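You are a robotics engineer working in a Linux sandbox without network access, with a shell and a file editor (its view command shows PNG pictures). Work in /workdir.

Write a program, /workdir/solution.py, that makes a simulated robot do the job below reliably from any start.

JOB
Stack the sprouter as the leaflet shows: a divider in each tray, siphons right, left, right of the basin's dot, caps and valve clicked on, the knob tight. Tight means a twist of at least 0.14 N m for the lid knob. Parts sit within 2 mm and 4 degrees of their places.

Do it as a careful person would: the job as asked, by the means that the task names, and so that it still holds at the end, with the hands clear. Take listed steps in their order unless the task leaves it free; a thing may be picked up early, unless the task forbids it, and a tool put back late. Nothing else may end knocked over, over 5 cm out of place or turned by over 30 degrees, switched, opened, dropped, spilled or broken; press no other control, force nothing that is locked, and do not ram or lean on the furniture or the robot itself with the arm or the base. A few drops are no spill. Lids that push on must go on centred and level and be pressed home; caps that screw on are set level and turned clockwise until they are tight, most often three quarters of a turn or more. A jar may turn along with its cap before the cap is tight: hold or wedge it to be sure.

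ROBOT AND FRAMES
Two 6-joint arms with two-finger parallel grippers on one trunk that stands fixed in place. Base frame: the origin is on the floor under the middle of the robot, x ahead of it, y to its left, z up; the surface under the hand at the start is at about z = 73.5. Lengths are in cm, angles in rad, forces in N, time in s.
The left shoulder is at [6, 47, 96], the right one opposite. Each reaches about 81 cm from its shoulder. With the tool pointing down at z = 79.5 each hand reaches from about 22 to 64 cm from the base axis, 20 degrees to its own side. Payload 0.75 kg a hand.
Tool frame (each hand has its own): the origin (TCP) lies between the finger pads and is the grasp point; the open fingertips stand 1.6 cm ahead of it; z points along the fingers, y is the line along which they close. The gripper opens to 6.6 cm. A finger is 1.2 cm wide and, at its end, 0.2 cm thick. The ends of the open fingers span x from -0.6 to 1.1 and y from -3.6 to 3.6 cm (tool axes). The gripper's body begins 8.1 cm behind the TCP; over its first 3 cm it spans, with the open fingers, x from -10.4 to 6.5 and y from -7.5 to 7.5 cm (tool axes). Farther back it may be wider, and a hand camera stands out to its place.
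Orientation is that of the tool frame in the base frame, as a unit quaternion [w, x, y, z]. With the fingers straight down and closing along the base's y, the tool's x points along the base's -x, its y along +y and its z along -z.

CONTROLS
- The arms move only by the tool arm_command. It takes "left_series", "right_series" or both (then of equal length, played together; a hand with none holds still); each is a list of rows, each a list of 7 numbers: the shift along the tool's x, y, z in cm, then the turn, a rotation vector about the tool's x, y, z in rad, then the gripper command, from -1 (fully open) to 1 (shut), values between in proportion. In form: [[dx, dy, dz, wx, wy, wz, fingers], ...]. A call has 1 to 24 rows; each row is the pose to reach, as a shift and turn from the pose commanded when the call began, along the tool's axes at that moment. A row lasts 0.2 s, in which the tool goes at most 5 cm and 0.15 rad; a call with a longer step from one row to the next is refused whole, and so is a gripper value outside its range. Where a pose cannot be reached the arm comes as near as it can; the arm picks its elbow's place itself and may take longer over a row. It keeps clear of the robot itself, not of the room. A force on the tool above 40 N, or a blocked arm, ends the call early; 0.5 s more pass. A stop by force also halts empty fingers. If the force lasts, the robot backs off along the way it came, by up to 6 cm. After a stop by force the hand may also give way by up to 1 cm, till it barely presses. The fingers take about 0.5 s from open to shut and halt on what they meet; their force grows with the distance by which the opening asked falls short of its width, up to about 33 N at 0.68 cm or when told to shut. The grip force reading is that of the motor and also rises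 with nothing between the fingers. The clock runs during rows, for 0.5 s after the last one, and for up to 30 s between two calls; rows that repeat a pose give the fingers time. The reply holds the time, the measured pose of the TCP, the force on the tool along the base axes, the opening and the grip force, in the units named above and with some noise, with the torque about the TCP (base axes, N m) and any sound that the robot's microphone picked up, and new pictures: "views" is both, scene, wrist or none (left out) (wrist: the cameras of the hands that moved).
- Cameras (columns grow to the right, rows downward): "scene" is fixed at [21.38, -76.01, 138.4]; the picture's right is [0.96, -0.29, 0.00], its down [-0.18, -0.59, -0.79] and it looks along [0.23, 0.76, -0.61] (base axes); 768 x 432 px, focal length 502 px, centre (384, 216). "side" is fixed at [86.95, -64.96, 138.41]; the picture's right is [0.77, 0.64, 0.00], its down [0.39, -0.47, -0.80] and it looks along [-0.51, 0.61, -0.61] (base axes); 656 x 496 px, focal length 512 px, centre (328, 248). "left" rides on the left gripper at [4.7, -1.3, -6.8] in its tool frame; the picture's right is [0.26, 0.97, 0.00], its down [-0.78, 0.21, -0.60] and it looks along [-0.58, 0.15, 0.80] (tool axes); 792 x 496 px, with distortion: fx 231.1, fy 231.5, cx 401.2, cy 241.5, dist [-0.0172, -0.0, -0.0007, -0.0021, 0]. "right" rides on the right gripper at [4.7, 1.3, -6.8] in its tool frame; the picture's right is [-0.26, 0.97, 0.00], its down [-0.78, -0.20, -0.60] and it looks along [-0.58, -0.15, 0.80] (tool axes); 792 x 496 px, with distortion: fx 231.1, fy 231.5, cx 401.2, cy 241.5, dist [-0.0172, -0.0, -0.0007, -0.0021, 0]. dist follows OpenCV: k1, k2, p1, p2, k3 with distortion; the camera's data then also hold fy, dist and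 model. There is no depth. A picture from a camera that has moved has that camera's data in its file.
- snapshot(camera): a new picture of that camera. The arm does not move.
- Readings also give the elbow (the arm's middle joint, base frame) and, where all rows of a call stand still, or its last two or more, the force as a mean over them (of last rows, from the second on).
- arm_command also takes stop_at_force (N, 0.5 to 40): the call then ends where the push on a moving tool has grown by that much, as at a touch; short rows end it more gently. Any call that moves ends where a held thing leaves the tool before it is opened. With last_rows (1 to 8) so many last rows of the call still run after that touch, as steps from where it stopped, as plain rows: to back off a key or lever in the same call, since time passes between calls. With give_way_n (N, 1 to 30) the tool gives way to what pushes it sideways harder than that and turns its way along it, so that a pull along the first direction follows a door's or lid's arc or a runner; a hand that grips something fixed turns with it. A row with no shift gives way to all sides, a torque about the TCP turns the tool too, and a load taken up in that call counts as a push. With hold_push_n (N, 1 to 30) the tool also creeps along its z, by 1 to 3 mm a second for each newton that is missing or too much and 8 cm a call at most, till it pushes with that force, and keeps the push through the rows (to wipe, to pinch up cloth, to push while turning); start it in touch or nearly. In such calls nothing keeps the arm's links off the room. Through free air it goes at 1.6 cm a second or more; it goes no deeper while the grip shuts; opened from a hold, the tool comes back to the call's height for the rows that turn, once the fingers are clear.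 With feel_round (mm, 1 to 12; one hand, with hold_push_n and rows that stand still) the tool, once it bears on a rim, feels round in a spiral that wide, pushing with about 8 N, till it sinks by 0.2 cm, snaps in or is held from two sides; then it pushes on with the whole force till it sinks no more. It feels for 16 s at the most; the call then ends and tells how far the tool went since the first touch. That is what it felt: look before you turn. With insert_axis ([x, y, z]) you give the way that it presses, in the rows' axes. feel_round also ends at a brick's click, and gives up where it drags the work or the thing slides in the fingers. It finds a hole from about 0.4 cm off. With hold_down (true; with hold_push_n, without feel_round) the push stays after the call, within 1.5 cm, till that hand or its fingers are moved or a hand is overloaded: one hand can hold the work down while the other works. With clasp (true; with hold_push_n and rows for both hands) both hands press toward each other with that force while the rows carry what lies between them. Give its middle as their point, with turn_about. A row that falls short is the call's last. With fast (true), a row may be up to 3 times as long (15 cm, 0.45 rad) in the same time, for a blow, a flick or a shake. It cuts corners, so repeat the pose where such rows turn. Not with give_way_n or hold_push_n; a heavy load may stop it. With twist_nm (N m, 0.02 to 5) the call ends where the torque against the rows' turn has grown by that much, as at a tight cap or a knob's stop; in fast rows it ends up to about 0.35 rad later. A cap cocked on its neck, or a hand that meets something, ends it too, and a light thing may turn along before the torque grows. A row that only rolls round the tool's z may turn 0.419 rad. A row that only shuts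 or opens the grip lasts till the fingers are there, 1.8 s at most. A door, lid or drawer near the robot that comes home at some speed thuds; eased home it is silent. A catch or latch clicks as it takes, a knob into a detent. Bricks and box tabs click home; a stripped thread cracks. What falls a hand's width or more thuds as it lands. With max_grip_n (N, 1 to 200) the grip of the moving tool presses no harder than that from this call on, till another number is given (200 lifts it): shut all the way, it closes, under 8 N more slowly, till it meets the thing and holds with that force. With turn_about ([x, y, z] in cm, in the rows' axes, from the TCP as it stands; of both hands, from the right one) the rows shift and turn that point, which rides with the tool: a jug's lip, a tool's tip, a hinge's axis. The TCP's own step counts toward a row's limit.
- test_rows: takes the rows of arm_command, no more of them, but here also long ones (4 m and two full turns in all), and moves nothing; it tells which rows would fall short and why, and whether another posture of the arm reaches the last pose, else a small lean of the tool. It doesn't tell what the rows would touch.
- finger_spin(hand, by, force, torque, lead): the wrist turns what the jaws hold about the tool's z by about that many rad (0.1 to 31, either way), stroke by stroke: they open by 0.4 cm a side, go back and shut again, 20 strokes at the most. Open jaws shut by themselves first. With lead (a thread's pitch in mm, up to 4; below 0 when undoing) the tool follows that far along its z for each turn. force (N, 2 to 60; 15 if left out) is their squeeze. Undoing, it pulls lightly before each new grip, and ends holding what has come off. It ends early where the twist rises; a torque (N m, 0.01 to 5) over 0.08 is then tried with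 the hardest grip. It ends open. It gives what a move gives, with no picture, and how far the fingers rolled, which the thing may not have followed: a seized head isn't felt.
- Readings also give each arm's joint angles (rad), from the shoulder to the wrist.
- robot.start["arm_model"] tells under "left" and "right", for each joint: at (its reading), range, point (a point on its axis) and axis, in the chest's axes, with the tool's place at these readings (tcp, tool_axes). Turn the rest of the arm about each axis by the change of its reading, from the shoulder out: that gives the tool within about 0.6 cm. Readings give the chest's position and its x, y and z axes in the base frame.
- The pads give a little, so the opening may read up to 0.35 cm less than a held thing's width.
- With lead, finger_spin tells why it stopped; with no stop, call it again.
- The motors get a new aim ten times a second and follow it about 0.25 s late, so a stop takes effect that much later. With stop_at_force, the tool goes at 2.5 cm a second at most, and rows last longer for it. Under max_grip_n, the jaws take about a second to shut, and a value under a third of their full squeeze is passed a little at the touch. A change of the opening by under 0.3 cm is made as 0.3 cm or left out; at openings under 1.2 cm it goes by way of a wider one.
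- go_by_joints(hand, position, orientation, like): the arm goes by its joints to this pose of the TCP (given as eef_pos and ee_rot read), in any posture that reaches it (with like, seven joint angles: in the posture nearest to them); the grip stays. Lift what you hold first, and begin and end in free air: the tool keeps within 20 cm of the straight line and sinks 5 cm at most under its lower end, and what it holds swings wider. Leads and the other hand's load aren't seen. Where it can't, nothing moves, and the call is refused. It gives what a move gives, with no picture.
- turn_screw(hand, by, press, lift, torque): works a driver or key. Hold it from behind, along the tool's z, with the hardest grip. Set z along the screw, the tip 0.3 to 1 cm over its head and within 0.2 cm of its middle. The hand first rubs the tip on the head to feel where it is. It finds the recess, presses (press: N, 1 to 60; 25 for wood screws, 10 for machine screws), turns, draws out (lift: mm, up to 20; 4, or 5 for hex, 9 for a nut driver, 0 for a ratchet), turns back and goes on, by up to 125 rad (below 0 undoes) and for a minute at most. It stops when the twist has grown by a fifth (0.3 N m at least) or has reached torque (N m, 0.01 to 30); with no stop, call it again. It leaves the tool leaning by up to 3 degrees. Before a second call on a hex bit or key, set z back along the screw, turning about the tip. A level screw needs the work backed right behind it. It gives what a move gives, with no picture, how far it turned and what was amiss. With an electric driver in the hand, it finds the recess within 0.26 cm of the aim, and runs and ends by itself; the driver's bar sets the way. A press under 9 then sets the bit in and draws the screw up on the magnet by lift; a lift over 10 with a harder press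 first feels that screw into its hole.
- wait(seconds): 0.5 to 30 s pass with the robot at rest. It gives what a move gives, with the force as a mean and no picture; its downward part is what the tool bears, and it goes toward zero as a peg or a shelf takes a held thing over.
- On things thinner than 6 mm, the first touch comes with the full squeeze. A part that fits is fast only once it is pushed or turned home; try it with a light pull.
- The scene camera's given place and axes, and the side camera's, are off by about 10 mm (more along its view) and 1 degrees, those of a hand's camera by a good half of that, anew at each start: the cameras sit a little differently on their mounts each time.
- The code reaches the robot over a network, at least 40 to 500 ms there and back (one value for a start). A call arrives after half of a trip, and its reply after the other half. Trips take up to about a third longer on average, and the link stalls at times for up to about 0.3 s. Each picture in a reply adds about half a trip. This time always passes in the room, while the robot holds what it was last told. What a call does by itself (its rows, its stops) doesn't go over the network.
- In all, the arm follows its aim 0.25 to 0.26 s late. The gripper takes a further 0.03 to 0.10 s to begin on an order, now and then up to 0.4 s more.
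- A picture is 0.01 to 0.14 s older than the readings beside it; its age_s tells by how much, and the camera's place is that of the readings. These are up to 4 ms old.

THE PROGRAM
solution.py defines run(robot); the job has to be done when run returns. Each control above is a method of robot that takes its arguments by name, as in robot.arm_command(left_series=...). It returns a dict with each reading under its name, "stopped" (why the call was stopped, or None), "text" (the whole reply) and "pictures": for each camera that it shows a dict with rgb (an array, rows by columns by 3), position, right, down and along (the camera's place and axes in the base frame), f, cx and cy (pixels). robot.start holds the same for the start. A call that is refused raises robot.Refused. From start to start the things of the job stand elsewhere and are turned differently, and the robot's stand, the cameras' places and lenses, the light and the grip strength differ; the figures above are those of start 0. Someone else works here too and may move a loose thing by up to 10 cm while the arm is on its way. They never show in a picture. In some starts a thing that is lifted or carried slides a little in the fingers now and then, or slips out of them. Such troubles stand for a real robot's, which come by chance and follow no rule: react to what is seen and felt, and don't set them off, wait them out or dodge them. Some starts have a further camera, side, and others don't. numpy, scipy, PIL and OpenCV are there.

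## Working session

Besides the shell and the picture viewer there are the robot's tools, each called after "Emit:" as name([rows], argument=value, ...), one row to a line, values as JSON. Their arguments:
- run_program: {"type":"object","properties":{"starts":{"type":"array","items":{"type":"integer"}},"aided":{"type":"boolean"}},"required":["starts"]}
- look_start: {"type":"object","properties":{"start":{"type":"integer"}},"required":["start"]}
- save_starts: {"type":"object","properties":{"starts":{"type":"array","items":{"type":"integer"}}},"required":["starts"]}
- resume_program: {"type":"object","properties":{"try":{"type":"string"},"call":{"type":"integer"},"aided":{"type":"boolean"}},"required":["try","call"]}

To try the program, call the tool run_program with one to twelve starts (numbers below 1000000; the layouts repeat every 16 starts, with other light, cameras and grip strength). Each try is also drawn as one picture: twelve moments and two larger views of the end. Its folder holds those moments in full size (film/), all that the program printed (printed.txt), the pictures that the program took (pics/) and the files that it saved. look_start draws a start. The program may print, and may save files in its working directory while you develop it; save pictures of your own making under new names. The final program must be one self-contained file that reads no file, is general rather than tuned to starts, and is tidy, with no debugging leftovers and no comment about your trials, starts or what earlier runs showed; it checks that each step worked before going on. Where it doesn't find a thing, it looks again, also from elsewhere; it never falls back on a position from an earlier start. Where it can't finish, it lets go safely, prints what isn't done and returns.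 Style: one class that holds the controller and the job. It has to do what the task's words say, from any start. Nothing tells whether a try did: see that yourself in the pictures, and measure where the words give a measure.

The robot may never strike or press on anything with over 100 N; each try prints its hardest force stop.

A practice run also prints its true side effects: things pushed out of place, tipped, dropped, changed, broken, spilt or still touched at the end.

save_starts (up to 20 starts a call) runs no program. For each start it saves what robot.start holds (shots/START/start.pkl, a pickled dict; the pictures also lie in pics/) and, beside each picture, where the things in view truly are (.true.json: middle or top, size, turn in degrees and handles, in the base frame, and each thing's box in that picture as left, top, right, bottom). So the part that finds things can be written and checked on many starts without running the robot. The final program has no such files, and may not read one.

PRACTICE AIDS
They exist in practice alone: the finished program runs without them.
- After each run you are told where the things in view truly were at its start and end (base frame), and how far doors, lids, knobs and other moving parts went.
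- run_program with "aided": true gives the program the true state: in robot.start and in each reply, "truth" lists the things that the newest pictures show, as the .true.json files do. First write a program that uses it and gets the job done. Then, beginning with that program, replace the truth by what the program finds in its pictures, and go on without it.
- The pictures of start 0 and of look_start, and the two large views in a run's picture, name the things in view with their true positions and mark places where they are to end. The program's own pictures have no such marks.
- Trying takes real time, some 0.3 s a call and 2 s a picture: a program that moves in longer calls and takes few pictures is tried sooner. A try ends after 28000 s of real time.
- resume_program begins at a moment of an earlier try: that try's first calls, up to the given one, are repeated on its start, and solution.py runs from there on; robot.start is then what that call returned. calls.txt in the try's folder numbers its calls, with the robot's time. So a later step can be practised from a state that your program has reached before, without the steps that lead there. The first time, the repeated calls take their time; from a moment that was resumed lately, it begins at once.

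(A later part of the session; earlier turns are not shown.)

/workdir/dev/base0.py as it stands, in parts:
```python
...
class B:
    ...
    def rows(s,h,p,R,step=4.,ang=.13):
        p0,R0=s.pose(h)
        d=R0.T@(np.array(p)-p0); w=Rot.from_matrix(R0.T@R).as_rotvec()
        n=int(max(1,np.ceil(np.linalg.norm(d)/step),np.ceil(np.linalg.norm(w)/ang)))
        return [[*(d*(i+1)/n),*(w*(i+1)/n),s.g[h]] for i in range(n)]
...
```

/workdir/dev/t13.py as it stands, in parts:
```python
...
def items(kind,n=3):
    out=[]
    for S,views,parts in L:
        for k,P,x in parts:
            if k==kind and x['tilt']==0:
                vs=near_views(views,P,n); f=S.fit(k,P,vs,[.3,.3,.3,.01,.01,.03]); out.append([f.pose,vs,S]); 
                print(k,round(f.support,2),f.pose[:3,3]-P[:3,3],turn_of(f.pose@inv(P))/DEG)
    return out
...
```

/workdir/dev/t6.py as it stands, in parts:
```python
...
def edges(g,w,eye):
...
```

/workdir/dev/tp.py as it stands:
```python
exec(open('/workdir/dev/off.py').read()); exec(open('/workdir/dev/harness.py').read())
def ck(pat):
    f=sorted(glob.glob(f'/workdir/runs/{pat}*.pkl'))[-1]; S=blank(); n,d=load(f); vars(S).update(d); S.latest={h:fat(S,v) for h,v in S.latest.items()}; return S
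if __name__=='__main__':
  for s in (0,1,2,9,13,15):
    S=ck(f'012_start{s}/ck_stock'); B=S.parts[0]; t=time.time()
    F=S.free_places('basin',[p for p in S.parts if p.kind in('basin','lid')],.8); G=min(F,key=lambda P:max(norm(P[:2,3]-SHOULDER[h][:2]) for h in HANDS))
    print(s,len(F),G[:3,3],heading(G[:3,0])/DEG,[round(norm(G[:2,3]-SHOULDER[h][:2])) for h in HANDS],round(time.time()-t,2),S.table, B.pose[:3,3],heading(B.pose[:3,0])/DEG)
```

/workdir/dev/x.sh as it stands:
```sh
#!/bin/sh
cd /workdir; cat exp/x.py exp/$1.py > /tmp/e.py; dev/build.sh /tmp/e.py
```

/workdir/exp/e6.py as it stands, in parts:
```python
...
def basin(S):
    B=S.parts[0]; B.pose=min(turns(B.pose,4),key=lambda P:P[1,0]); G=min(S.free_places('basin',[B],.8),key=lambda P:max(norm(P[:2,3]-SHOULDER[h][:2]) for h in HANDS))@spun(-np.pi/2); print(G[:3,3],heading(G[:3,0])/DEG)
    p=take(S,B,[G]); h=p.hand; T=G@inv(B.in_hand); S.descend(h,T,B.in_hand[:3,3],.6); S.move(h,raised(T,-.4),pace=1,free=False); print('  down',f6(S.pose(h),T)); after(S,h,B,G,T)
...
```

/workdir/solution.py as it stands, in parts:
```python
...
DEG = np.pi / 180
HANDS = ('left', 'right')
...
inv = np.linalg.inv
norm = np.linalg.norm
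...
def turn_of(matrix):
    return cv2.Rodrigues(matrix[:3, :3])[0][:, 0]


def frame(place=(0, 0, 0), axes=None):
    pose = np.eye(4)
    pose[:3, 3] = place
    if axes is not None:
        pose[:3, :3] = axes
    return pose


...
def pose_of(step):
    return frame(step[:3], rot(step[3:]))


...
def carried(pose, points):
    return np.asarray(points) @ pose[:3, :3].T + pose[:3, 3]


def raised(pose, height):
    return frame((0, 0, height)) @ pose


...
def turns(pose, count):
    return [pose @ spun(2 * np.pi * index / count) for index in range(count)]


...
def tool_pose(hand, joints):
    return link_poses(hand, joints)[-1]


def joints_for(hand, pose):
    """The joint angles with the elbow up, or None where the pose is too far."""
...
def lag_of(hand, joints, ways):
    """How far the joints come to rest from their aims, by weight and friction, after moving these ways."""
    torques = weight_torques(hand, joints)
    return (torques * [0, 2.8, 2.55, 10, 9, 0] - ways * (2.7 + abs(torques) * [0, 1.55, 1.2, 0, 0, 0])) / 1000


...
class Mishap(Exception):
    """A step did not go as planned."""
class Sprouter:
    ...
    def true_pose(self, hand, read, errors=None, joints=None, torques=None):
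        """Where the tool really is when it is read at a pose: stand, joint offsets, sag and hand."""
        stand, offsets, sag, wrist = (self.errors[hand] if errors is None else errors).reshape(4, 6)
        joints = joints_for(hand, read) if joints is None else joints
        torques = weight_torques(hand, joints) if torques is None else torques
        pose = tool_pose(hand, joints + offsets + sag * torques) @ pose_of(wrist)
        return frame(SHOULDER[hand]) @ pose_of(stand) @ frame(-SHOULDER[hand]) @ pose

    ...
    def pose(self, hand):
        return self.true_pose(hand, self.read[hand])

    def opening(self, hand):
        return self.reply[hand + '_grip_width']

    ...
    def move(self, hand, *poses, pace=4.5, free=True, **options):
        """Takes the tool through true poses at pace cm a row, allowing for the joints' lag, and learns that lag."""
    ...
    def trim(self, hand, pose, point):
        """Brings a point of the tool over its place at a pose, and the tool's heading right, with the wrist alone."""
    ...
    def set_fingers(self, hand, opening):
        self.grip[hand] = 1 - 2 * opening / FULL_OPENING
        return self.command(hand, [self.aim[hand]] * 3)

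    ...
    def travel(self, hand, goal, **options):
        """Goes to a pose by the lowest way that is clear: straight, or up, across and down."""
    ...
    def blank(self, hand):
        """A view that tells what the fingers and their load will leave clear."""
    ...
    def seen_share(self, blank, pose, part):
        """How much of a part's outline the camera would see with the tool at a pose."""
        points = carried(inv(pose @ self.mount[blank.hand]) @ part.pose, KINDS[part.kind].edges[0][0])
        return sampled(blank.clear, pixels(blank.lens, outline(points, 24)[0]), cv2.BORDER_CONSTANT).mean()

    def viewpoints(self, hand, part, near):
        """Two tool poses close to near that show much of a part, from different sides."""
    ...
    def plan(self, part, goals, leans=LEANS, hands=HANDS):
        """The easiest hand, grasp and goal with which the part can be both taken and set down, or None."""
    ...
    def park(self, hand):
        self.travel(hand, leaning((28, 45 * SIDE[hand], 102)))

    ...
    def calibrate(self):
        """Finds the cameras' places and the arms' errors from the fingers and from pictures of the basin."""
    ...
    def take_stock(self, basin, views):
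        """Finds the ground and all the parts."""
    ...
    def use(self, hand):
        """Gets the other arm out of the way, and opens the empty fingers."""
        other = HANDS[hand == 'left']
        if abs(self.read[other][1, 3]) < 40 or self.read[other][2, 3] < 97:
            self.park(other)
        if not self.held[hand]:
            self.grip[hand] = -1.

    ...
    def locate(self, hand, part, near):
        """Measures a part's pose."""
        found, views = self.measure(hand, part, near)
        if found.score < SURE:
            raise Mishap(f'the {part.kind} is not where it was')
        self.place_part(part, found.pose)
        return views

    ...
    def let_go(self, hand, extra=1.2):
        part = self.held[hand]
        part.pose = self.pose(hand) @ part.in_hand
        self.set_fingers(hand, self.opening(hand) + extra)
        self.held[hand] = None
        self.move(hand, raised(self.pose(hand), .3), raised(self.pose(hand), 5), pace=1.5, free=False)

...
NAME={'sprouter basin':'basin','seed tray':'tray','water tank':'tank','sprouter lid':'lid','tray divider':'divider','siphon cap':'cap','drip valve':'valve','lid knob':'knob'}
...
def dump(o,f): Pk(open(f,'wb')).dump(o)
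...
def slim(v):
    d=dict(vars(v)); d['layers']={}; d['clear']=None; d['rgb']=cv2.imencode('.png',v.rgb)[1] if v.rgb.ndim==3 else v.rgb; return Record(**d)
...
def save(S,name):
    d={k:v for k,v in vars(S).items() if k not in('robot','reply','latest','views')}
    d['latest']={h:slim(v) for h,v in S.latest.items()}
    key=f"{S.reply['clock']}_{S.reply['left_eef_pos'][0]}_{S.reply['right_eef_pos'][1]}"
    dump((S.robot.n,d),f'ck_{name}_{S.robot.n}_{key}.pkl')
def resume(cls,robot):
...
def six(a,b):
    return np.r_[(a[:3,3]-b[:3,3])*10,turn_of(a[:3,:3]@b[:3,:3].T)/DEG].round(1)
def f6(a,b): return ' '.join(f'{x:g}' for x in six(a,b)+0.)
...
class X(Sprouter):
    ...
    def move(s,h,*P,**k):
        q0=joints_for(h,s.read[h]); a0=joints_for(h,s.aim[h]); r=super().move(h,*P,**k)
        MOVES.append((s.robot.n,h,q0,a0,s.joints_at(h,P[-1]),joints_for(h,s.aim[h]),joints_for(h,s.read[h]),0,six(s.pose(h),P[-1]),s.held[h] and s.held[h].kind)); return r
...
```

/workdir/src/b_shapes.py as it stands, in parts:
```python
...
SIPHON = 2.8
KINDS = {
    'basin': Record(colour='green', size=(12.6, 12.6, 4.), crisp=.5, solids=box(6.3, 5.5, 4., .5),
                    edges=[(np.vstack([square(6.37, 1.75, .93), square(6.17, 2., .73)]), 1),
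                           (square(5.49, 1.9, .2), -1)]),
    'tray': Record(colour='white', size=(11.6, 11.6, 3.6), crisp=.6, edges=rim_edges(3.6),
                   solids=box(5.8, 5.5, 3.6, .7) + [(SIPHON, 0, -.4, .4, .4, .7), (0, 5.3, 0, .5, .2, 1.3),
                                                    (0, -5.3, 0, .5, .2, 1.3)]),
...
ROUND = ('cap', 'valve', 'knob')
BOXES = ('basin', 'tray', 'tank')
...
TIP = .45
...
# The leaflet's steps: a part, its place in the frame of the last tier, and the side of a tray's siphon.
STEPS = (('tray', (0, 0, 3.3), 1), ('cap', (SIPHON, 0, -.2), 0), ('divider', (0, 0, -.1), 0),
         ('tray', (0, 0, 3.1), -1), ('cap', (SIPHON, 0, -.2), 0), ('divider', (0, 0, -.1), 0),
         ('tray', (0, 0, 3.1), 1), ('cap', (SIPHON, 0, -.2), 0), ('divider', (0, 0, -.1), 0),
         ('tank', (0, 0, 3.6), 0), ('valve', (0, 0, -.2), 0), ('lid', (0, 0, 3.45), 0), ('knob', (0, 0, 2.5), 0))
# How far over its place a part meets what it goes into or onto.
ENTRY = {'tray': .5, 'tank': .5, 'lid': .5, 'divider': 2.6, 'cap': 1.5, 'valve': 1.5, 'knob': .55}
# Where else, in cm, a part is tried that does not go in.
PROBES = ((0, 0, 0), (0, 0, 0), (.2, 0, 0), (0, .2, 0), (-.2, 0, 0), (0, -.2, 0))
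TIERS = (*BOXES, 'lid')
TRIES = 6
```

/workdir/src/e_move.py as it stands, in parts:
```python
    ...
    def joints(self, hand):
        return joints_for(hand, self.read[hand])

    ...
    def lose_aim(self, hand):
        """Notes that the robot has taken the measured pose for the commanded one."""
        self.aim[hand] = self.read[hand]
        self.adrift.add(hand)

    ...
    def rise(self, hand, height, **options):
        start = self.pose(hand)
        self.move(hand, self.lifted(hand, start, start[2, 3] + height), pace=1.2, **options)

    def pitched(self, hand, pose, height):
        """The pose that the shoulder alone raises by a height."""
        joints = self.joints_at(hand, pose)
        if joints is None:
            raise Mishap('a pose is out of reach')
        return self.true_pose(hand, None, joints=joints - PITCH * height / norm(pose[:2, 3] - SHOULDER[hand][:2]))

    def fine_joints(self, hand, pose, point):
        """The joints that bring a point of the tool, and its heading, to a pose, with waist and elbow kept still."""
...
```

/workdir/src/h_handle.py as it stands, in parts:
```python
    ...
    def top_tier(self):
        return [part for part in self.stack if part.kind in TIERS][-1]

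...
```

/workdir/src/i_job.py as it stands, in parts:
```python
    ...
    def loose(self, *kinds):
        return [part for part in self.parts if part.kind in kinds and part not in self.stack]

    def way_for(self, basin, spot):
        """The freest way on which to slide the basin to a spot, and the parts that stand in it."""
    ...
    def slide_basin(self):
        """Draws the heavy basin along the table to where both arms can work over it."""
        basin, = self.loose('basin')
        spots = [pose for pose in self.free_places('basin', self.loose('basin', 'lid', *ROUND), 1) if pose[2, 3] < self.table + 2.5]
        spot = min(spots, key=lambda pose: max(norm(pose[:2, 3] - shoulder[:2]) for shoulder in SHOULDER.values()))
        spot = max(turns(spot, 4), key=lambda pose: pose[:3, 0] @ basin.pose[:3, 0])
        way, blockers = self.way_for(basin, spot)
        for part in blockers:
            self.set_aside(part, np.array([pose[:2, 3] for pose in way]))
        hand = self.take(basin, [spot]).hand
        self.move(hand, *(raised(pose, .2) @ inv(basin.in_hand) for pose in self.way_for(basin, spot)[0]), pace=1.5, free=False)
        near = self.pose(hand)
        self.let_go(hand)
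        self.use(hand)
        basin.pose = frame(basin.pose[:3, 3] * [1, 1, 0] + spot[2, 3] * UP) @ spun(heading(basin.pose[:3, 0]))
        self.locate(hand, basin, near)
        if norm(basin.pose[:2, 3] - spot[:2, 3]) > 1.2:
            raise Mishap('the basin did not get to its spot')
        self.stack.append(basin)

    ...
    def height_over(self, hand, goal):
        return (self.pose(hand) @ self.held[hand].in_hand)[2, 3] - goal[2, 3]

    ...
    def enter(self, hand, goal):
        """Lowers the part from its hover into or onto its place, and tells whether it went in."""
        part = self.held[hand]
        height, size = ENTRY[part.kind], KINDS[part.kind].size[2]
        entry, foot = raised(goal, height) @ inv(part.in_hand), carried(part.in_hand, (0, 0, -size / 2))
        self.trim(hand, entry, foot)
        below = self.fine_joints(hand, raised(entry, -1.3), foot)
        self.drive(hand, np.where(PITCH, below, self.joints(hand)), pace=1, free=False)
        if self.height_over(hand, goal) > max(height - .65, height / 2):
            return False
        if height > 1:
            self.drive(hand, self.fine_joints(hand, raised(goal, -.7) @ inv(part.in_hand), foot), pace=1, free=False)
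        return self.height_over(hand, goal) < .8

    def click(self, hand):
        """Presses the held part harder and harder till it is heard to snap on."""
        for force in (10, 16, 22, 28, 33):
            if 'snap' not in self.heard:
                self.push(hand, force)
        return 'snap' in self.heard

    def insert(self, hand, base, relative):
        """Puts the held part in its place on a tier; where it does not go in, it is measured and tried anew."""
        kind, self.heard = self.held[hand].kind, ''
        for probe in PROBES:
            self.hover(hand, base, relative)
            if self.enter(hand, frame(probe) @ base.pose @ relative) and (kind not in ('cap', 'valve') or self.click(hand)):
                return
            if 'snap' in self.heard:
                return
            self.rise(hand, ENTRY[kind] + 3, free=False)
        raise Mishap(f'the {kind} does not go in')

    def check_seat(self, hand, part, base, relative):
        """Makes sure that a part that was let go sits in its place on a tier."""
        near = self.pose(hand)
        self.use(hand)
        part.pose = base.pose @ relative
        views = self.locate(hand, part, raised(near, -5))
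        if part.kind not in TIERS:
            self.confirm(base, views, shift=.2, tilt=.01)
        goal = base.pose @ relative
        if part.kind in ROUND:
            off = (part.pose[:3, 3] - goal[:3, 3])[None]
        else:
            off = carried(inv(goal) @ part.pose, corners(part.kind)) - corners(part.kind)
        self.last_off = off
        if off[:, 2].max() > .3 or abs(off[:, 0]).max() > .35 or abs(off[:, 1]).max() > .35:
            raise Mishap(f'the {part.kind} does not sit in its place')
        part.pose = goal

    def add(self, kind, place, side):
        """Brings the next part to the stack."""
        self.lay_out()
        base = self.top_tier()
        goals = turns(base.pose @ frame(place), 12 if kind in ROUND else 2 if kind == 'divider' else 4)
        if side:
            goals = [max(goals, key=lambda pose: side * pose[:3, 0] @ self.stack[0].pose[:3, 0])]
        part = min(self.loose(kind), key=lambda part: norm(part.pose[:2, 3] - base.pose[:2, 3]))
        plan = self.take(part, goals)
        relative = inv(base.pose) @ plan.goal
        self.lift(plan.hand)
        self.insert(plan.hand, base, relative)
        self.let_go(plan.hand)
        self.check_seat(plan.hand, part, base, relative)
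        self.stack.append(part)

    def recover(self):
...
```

View /workdir/v/a.png

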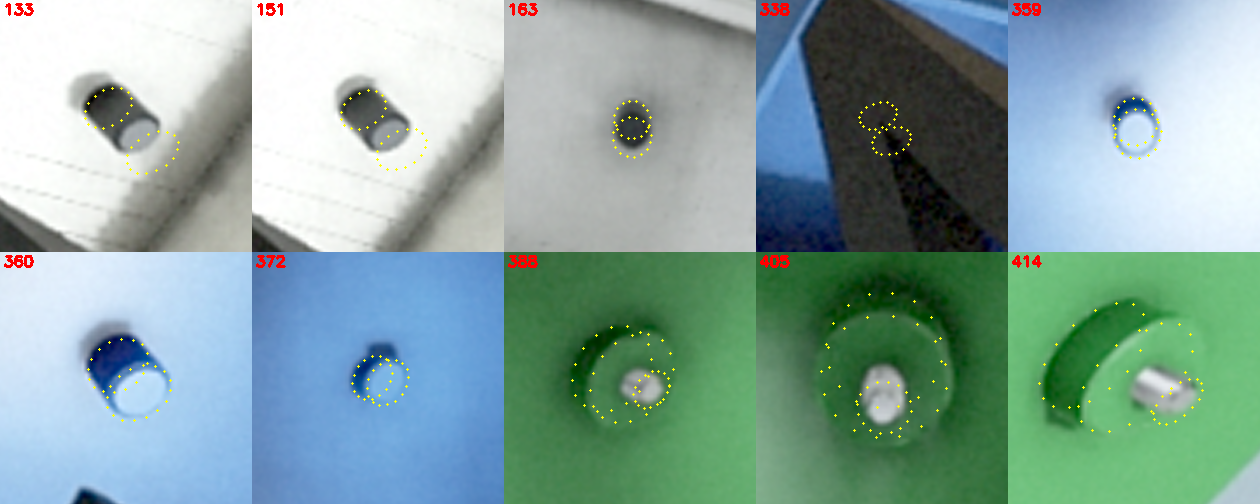

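```bash
cd /workdir; export OMP_NUM_THREADS=1 OPENBLAS_NUM_THREADS=1; cat > dev/ed.py <<'E'
def sub(f,a,b,cnt=1):
    f='/workdir/'+f; s=open(f).read(); assert a in s,(f,a[:60]); open(f,'w').write(s.replace(a,b,cnt))
def between(f,a,b,new):
    f='/workdir/'+f; s=open(f).read(); i=s.index(a); j=s.index(b,i) if b else len(s); open(f,'w').write(s[:i]+new+s[j:])
E
python3 - <<'E'
exec(open('/workdir/dev/ed.py').read())
sub('src/b_shapes.py',"(SIPHON, 0, -.2), 0)","(SIPHON, 0, .05), 0)",3)
sub('src/b_shapes.py',"('valve', (0, 0, -.2), 0)","('valve', (0, 0, 0), 0)")
sub('src/b_shapes.py',"'cap': 1.5, 'valve': 1.5","'cap': .85, 'valve': .7")
sub('src/b_shapes.py',"(SIPHON, 0, -.4, .4, .4, .7)","(SIPHON, 0, -.6, .4, .4, .55)")
sub('src/b_shapes.py',"TIERS = (*BOXES, 'lid')","TIERS = (*BOXES, 'lid')\nCLICKING = ('cap', 'valve')")
between('src/i_job.py',"        if self.height_over(hand, goal) > max(height","    def click",'''        if self.height_over(hand, goal) < height - .65 and part.kind == 'divider':
            self.drive(hand, self.fine_joints(hand, raised(goal, -.7) @ inv(part.in_hand), foot), pace=1, free=False)
        return self.height_over(hand, goal) < min(height / 2, .4)

''')
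sub('src/i_job.py',"(kind not in ('cap', 'valve') or","(kind not in CLICKING or")
sub('src/i_job.py','''        self.check_seat(plan.hand, part, base, relative)
        self.stack.append(part)
''','''        if kind not in CLICKING:
            self.check_seat(plan.hand, part, base, relative)
        part.pose = base.pose @ relative
        self.stack.append(part)
''')
sub('src/i_job.py','''            raise Mishap(f'the {part.kind} does not sit in its place')
        part.pose = goal
''','''            raise Mishap(f'the {part.kind} does not sit in its place')
''')
sub('src/i_job.py','''        self.move(hand, *(raised(pose, .2) @ inv(basin.in_hand) for pose in self.way_for(basin, spot)[0]), pace=1.5, free=False)
        near = self.pose(hand)
        self.let_go(hand)
''','''        way = [raised(pose, .2) @ inv(basin.in_hand) for pose in self.way_for(basin, spot)[0]]
        try:
            self.move(hand, *way, pace=1.5, free=False)
        finally:
            self.let_go(hand)
''')
sub('src/i_job.py',"self.locate(hand, basin, near)","self.locate(hand, basin, way[-1])")
E
cat > exp/x.py <<'E'
MOVES=[]; DBG=open('dbg.txt','w')
class X(Sprouter):
    def p(s,*a): print(getattr(s.robot,'n',0),*a,file=DBG,flush=True)
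    def drive(s,h,*G,**k):
        q0=s.joints(h); a0=joints_for(h,s.aim[h])
        try: super().drive(h,*G,**k)
        finally: MOVES.append((s.robot.n,h,q0,a0,G[-1],joints_for(h,s.aim[h]),s.joints(h),0,six(s.pose(h),s.true_pose(h,None,joints=G[-1])),s.held[h] and s.held[h].kind))
    def view(s,h):
        v=super().view(h); v.n=s.robot.n; v.truth=s.reply.get('truth'); s.views.append(v); return v
    def note(s,r):
        super().note(r)
        t=' | '.join(l for l in r['text'].split('\n') if l and not l.startswith(('left_','right_','chest','clock','left j','right j','stops so far'))) if hasattr(s,'views') else ''
        if t: s.p('  >',t.replace('; the commanded pose is now the measured one','').replace(' tool went since the first touch','')[:400])
        return r
    def refine(s,kind,pose,views,*a,**k):
        f=super().refine(kind,pose,views,*a,**k)
        for v in views: v.items=[(kind,f.pose)]
        d=six(f.pose,pose)
        if kind in ROUND: d=np.r_[d[:3],round(np.arccos(min(1,abs(f.pose[:3,2]@pose[:3,2])))/DEG,1)]
        s.p(f'  fit {kind}/{len(views)} {f.support:.2f} seen {f.seen:.1f}:',' '.join(f'{x:g}' for x in d+0.)); return f
    def orient(s,part,views):
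        a=part.pose; r=super().orient(part,views)
        if part.kind not in('tank','lid','divider') and (s.stack or len(views)<3): s.p('  orient',part.kind,r,np.round(getattr(s,'last_merits',0),2),'turned',round(norm(turn_of(a@inv(part.pose)))/DEG))
        return r
    def check_hold(s,h):
        part=s.held[h]; a=part.in_hand; super().check_hold(h); f=s.last_hold; del s.last_hold; s.views[-1].items=[(part.kind,f.pose)]
        s.p(f'  hold w {s.opening(h)} {f.support:.2f} seen {f.seen:.1f}:',f6(inv(s.views[-1].tool)@f.pose,a))
    def surround(s,part,plan):
        T=plan.start@plan.grasp.pose; s.p('GRAB',part.kind,plan.hand,part.pose[:3,3].round(1),'lean',round(np.arccos(-T[2,2])/DEG),'to',plan.goal[:3,3].round(1)); super().surround(part,plan); s.p('  miss',f6(s.pose(plan.hand),T))
    def true_near(s,kind,pose):
        T=[t for t in s.views[-1].truth or [] if NAME.get(t['name'])==kind]
        return min(T,key=lambda t:norm(t['centre']-pose[:3,3])) if T else None
    def hover(s,h,base,rel):
        super().hover(h,base,rel); part=s.held[h]; P=s.pose(h)@part.in_hand; a,b=s.true_near(part.kind,P),s.true_near(base.kind,base.pose)
        if a and b: s.p('  est-true',((P[:3,3]-base.pose[:3,3]-a['centre']+b['centre'])*10).round(1),'base',b['centre'],b['yaw'],b['tilt'])
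    def enter(s,h,goal):
        part=s.held[h]; n=s.robot.n; s.p('  hover',f6(s.pose(h)@part.in_hand,goal)); r=super().enter(h,goal); s.p('  in',r,f6(s.pose(h)@part.in_hand,goal),'F',s.reply[h+'_force']); return r
    def push(s,h,F):
        a=s.pose(h); super().push(h,F); s.p('  push',F,f6(s.pose(h),a),'F',s.reply[h+'_force'])
    def check_seat(s,h,part,base,rel):
        s.last_off=None
        try: super().check_seat(h,part,base,rel)
        finally:
            a,b=s.true_near(part.kind,part.pose),s.true_near(base.kind,base.pose)
            if s.last_off is not None: s.p('  SEAT',part.kind,(abs(s.last_off[:,:2]).max(0)*10).round(1),(s.last_off[:,2].max()*10).round(1),*([(np.array(a['centre'])-b['centre']).round(1),a['yaw']-b['yaw'],a['tilt']] if a and b else []))
    def recognise(s,part,views):
        r=super().recognise(part,views); s.p('SEARCH',part.kind,r,part.pose[:3,3].round(1),part.pose[:3,2].round(2),[(t['centre'],t['tilt']) for t in views[-1].truth or [] if NAME.get(t['name'])==part.kind]); vars(s).pop('last_fits',0); return r
    def persist(s,step,*a):
        def logged(*a):
            try: return step(*a)
            except Exception as e: s.p('MISHAP',repr(e)); raise
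        return super().persist(logged,*a)
def done(S):
    dump([slim(v) for v in S.views],'views.pkl'); dump((S.robot.log,S.mount,S.errors,S.gains),'log.pkl'); dump(MOVES,'moves.pkl')
def run(robot):
    S,res=resume(X,robot); S.views=[]
    try: job(S)
    except Exception:
        import traceback; S.p(traceback.format_exc()[-900:]); print('failed')
    finally: done(S)
E
cat > exp/e8.py <<'E'
def job(S):
    if not S.parts:
        S.take_stock(*S.calibrate()); del S.last_fits; save(S,'stock'); S.p('table',S.table,len(S.parts),'lost',[p.kind for p in S.lost])
    if not S.stack:
        S.persist(S.slide_basin); save(S,'basin')
    for step in STEPS[len(S.stack)-1:]:
        S.persist(S.add,*step); save(S,step[0]+str(len(S.stack)))
    knob=S.stack[-1]; plan=S.plan(knob,turns(knob.pose,12),(0,)); h=plan.hand
    S.use(h); S.locate(h,knob,plan.start@plan.grasp.pose); plan=S.plan(knob,turns(knob.pose,12),(0,),[h]); plan.grasp.pose=plan.grasp.pose@frame((TIP-.1,0,0))
    S.surround(knob,plan); save(S,'around')
    opt=[dict(lead=2),dict(lead=1),{}][int(S.table*1000)%3]; S.p('OPT',opt)
    for k in range(4):
        r=S.note(S.robot.finger_spin(hand=h,by=6.3,force=15,torque=.2,**opt)); S.lose_aim(h); S.p('  spin',r['clock'],f6(S.pose(h),plan.start@plan.grasp.pose),S.joints(h),r[h+'_force'],r[h+'_moment'],S.opening(h))
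        S.note(S.robot.snapshot(camera=h)); S.view(h); S.p('  truth',[(t['name'][-5:],t['centre'],t['yaw'],t['tilt']) for t in S.views[-1].truth or [] if t['name'] in('lid knob','sprouter lid')])
        if r['stopped']: break
    S.set_fingers(h,5); S.rise(h,6); S.park(h)
E
dev/x.sh e8; python3 -m pyflakes solution.py 2>/dev/null | head; cat > /tmp/q.py <<'E'
exec(open('/workdir/dev/tp.py').read().split("if __name__")[0])
S=ck('014_start15/ck_divider4'); S.extra_lag={h:np.zeros((2,6)) for h in HANDS}; S.lost=[]
for p in S.parts: p.sought=False
class R:
    Refused=KeyError
    def __init__(s): s.cmd=dict(S.aim); s.n=0
    def arm_command(s,views,**k):
        (key,rows),=k.items(); h=key.split('_')[0]; P=S.aim[h]@pose_of(np.array(rows[-1][:6])); q=joints_for(h,P); q=q+lag_of(h,q,0*q); P=tool_pose(h,q)
        r=dict(S.reply); r[h+'_eef_pos']=P[:3,3]; x,y,z,w=Rotation.from_matrix(P[:3,:3]).as_quat(); r[h+'_ee_rot']=[w,x,y,z]; r['stopped']=None; r['text']=''; print('rows',len(rows)); return r
S.robot=R(); 
for h in HANDS:
    x,y,z,w=Rotation.from_matrix(S.read[h][:3,:3]).as_quat(); S.reply[h+'_eef_pos']=S.read[h][:3,3]; S.reply[h+'_ee_rot']=[w,x,y,z]
base=S.top_tier(); part=S.loose('tray')[0]; t=time.time(); plan=S.plan(part,[base.pose@frame((0,0,3.1))]); print(plan.hand,time.time()-t)
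h=plan.hand; S.held[h]=part; part.in_hand=inv(plan.grasp.pose); S.reply[h+'_grip_width']=.2
t=time.time(); V=S.viewpoints(h,base,plan.goal@plan.grasp.pose); print(time.time()-t,[(f6(v,plan.goal@plan.grasp.pose),S.seen_share(S.blank(h),v,carried(base.pose,KINDS['tray'].edges[0][0]))) for v in V])
e=raised(plan.goal,.5)@plan.grasp.pose; S.travel(h,S.pitched(h,e,4)); S.move(h,S.pitched(h,e,1.4),pace=1); print(f6(S.pose(h),e)); S.trim(h,e,part.in_hand[:3,3]); print(f6(S.pose(h),e)); S.push(h,20); print(f6(S.pose(h),e))
E
python3 /tmp/q.py
```

```text
1645 solution.py
left 0.0105438232421875
0.07701706886291504 [('-50 150 70 0 0 0', np.float64(1.0)), ('0 100 140 -0.1 20.1 0', np.float64(0.9583333333333334))]
rows 20
rows 3
rows 5
-2 -0.1 5 -0.2 0.1 -0.2
rows 3
1.2 -1.4 8.2 -0.8 -0.9 0.1
rows 8
-3.8 6 -15.4 1.7 0.7 0.2
```

```bash
cd /workdir && ls && wc -l src/*.py solution.py
```

```text
__pycache__
dev
exp
pics
runs
shots
show_true.py
solution.py
src
src_old14
start0
v
   168 src/a_head.py
   197 src/b_shapes.py
   203 src/c_see.py
   161 src/d_find.py
   196 src/e_move.py
   150 src/f_plan.py
    70 src/g_start.py
   231 src/h_handle.py
   150 src/i_job.py
  1645 solution.py
  3171 total
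```

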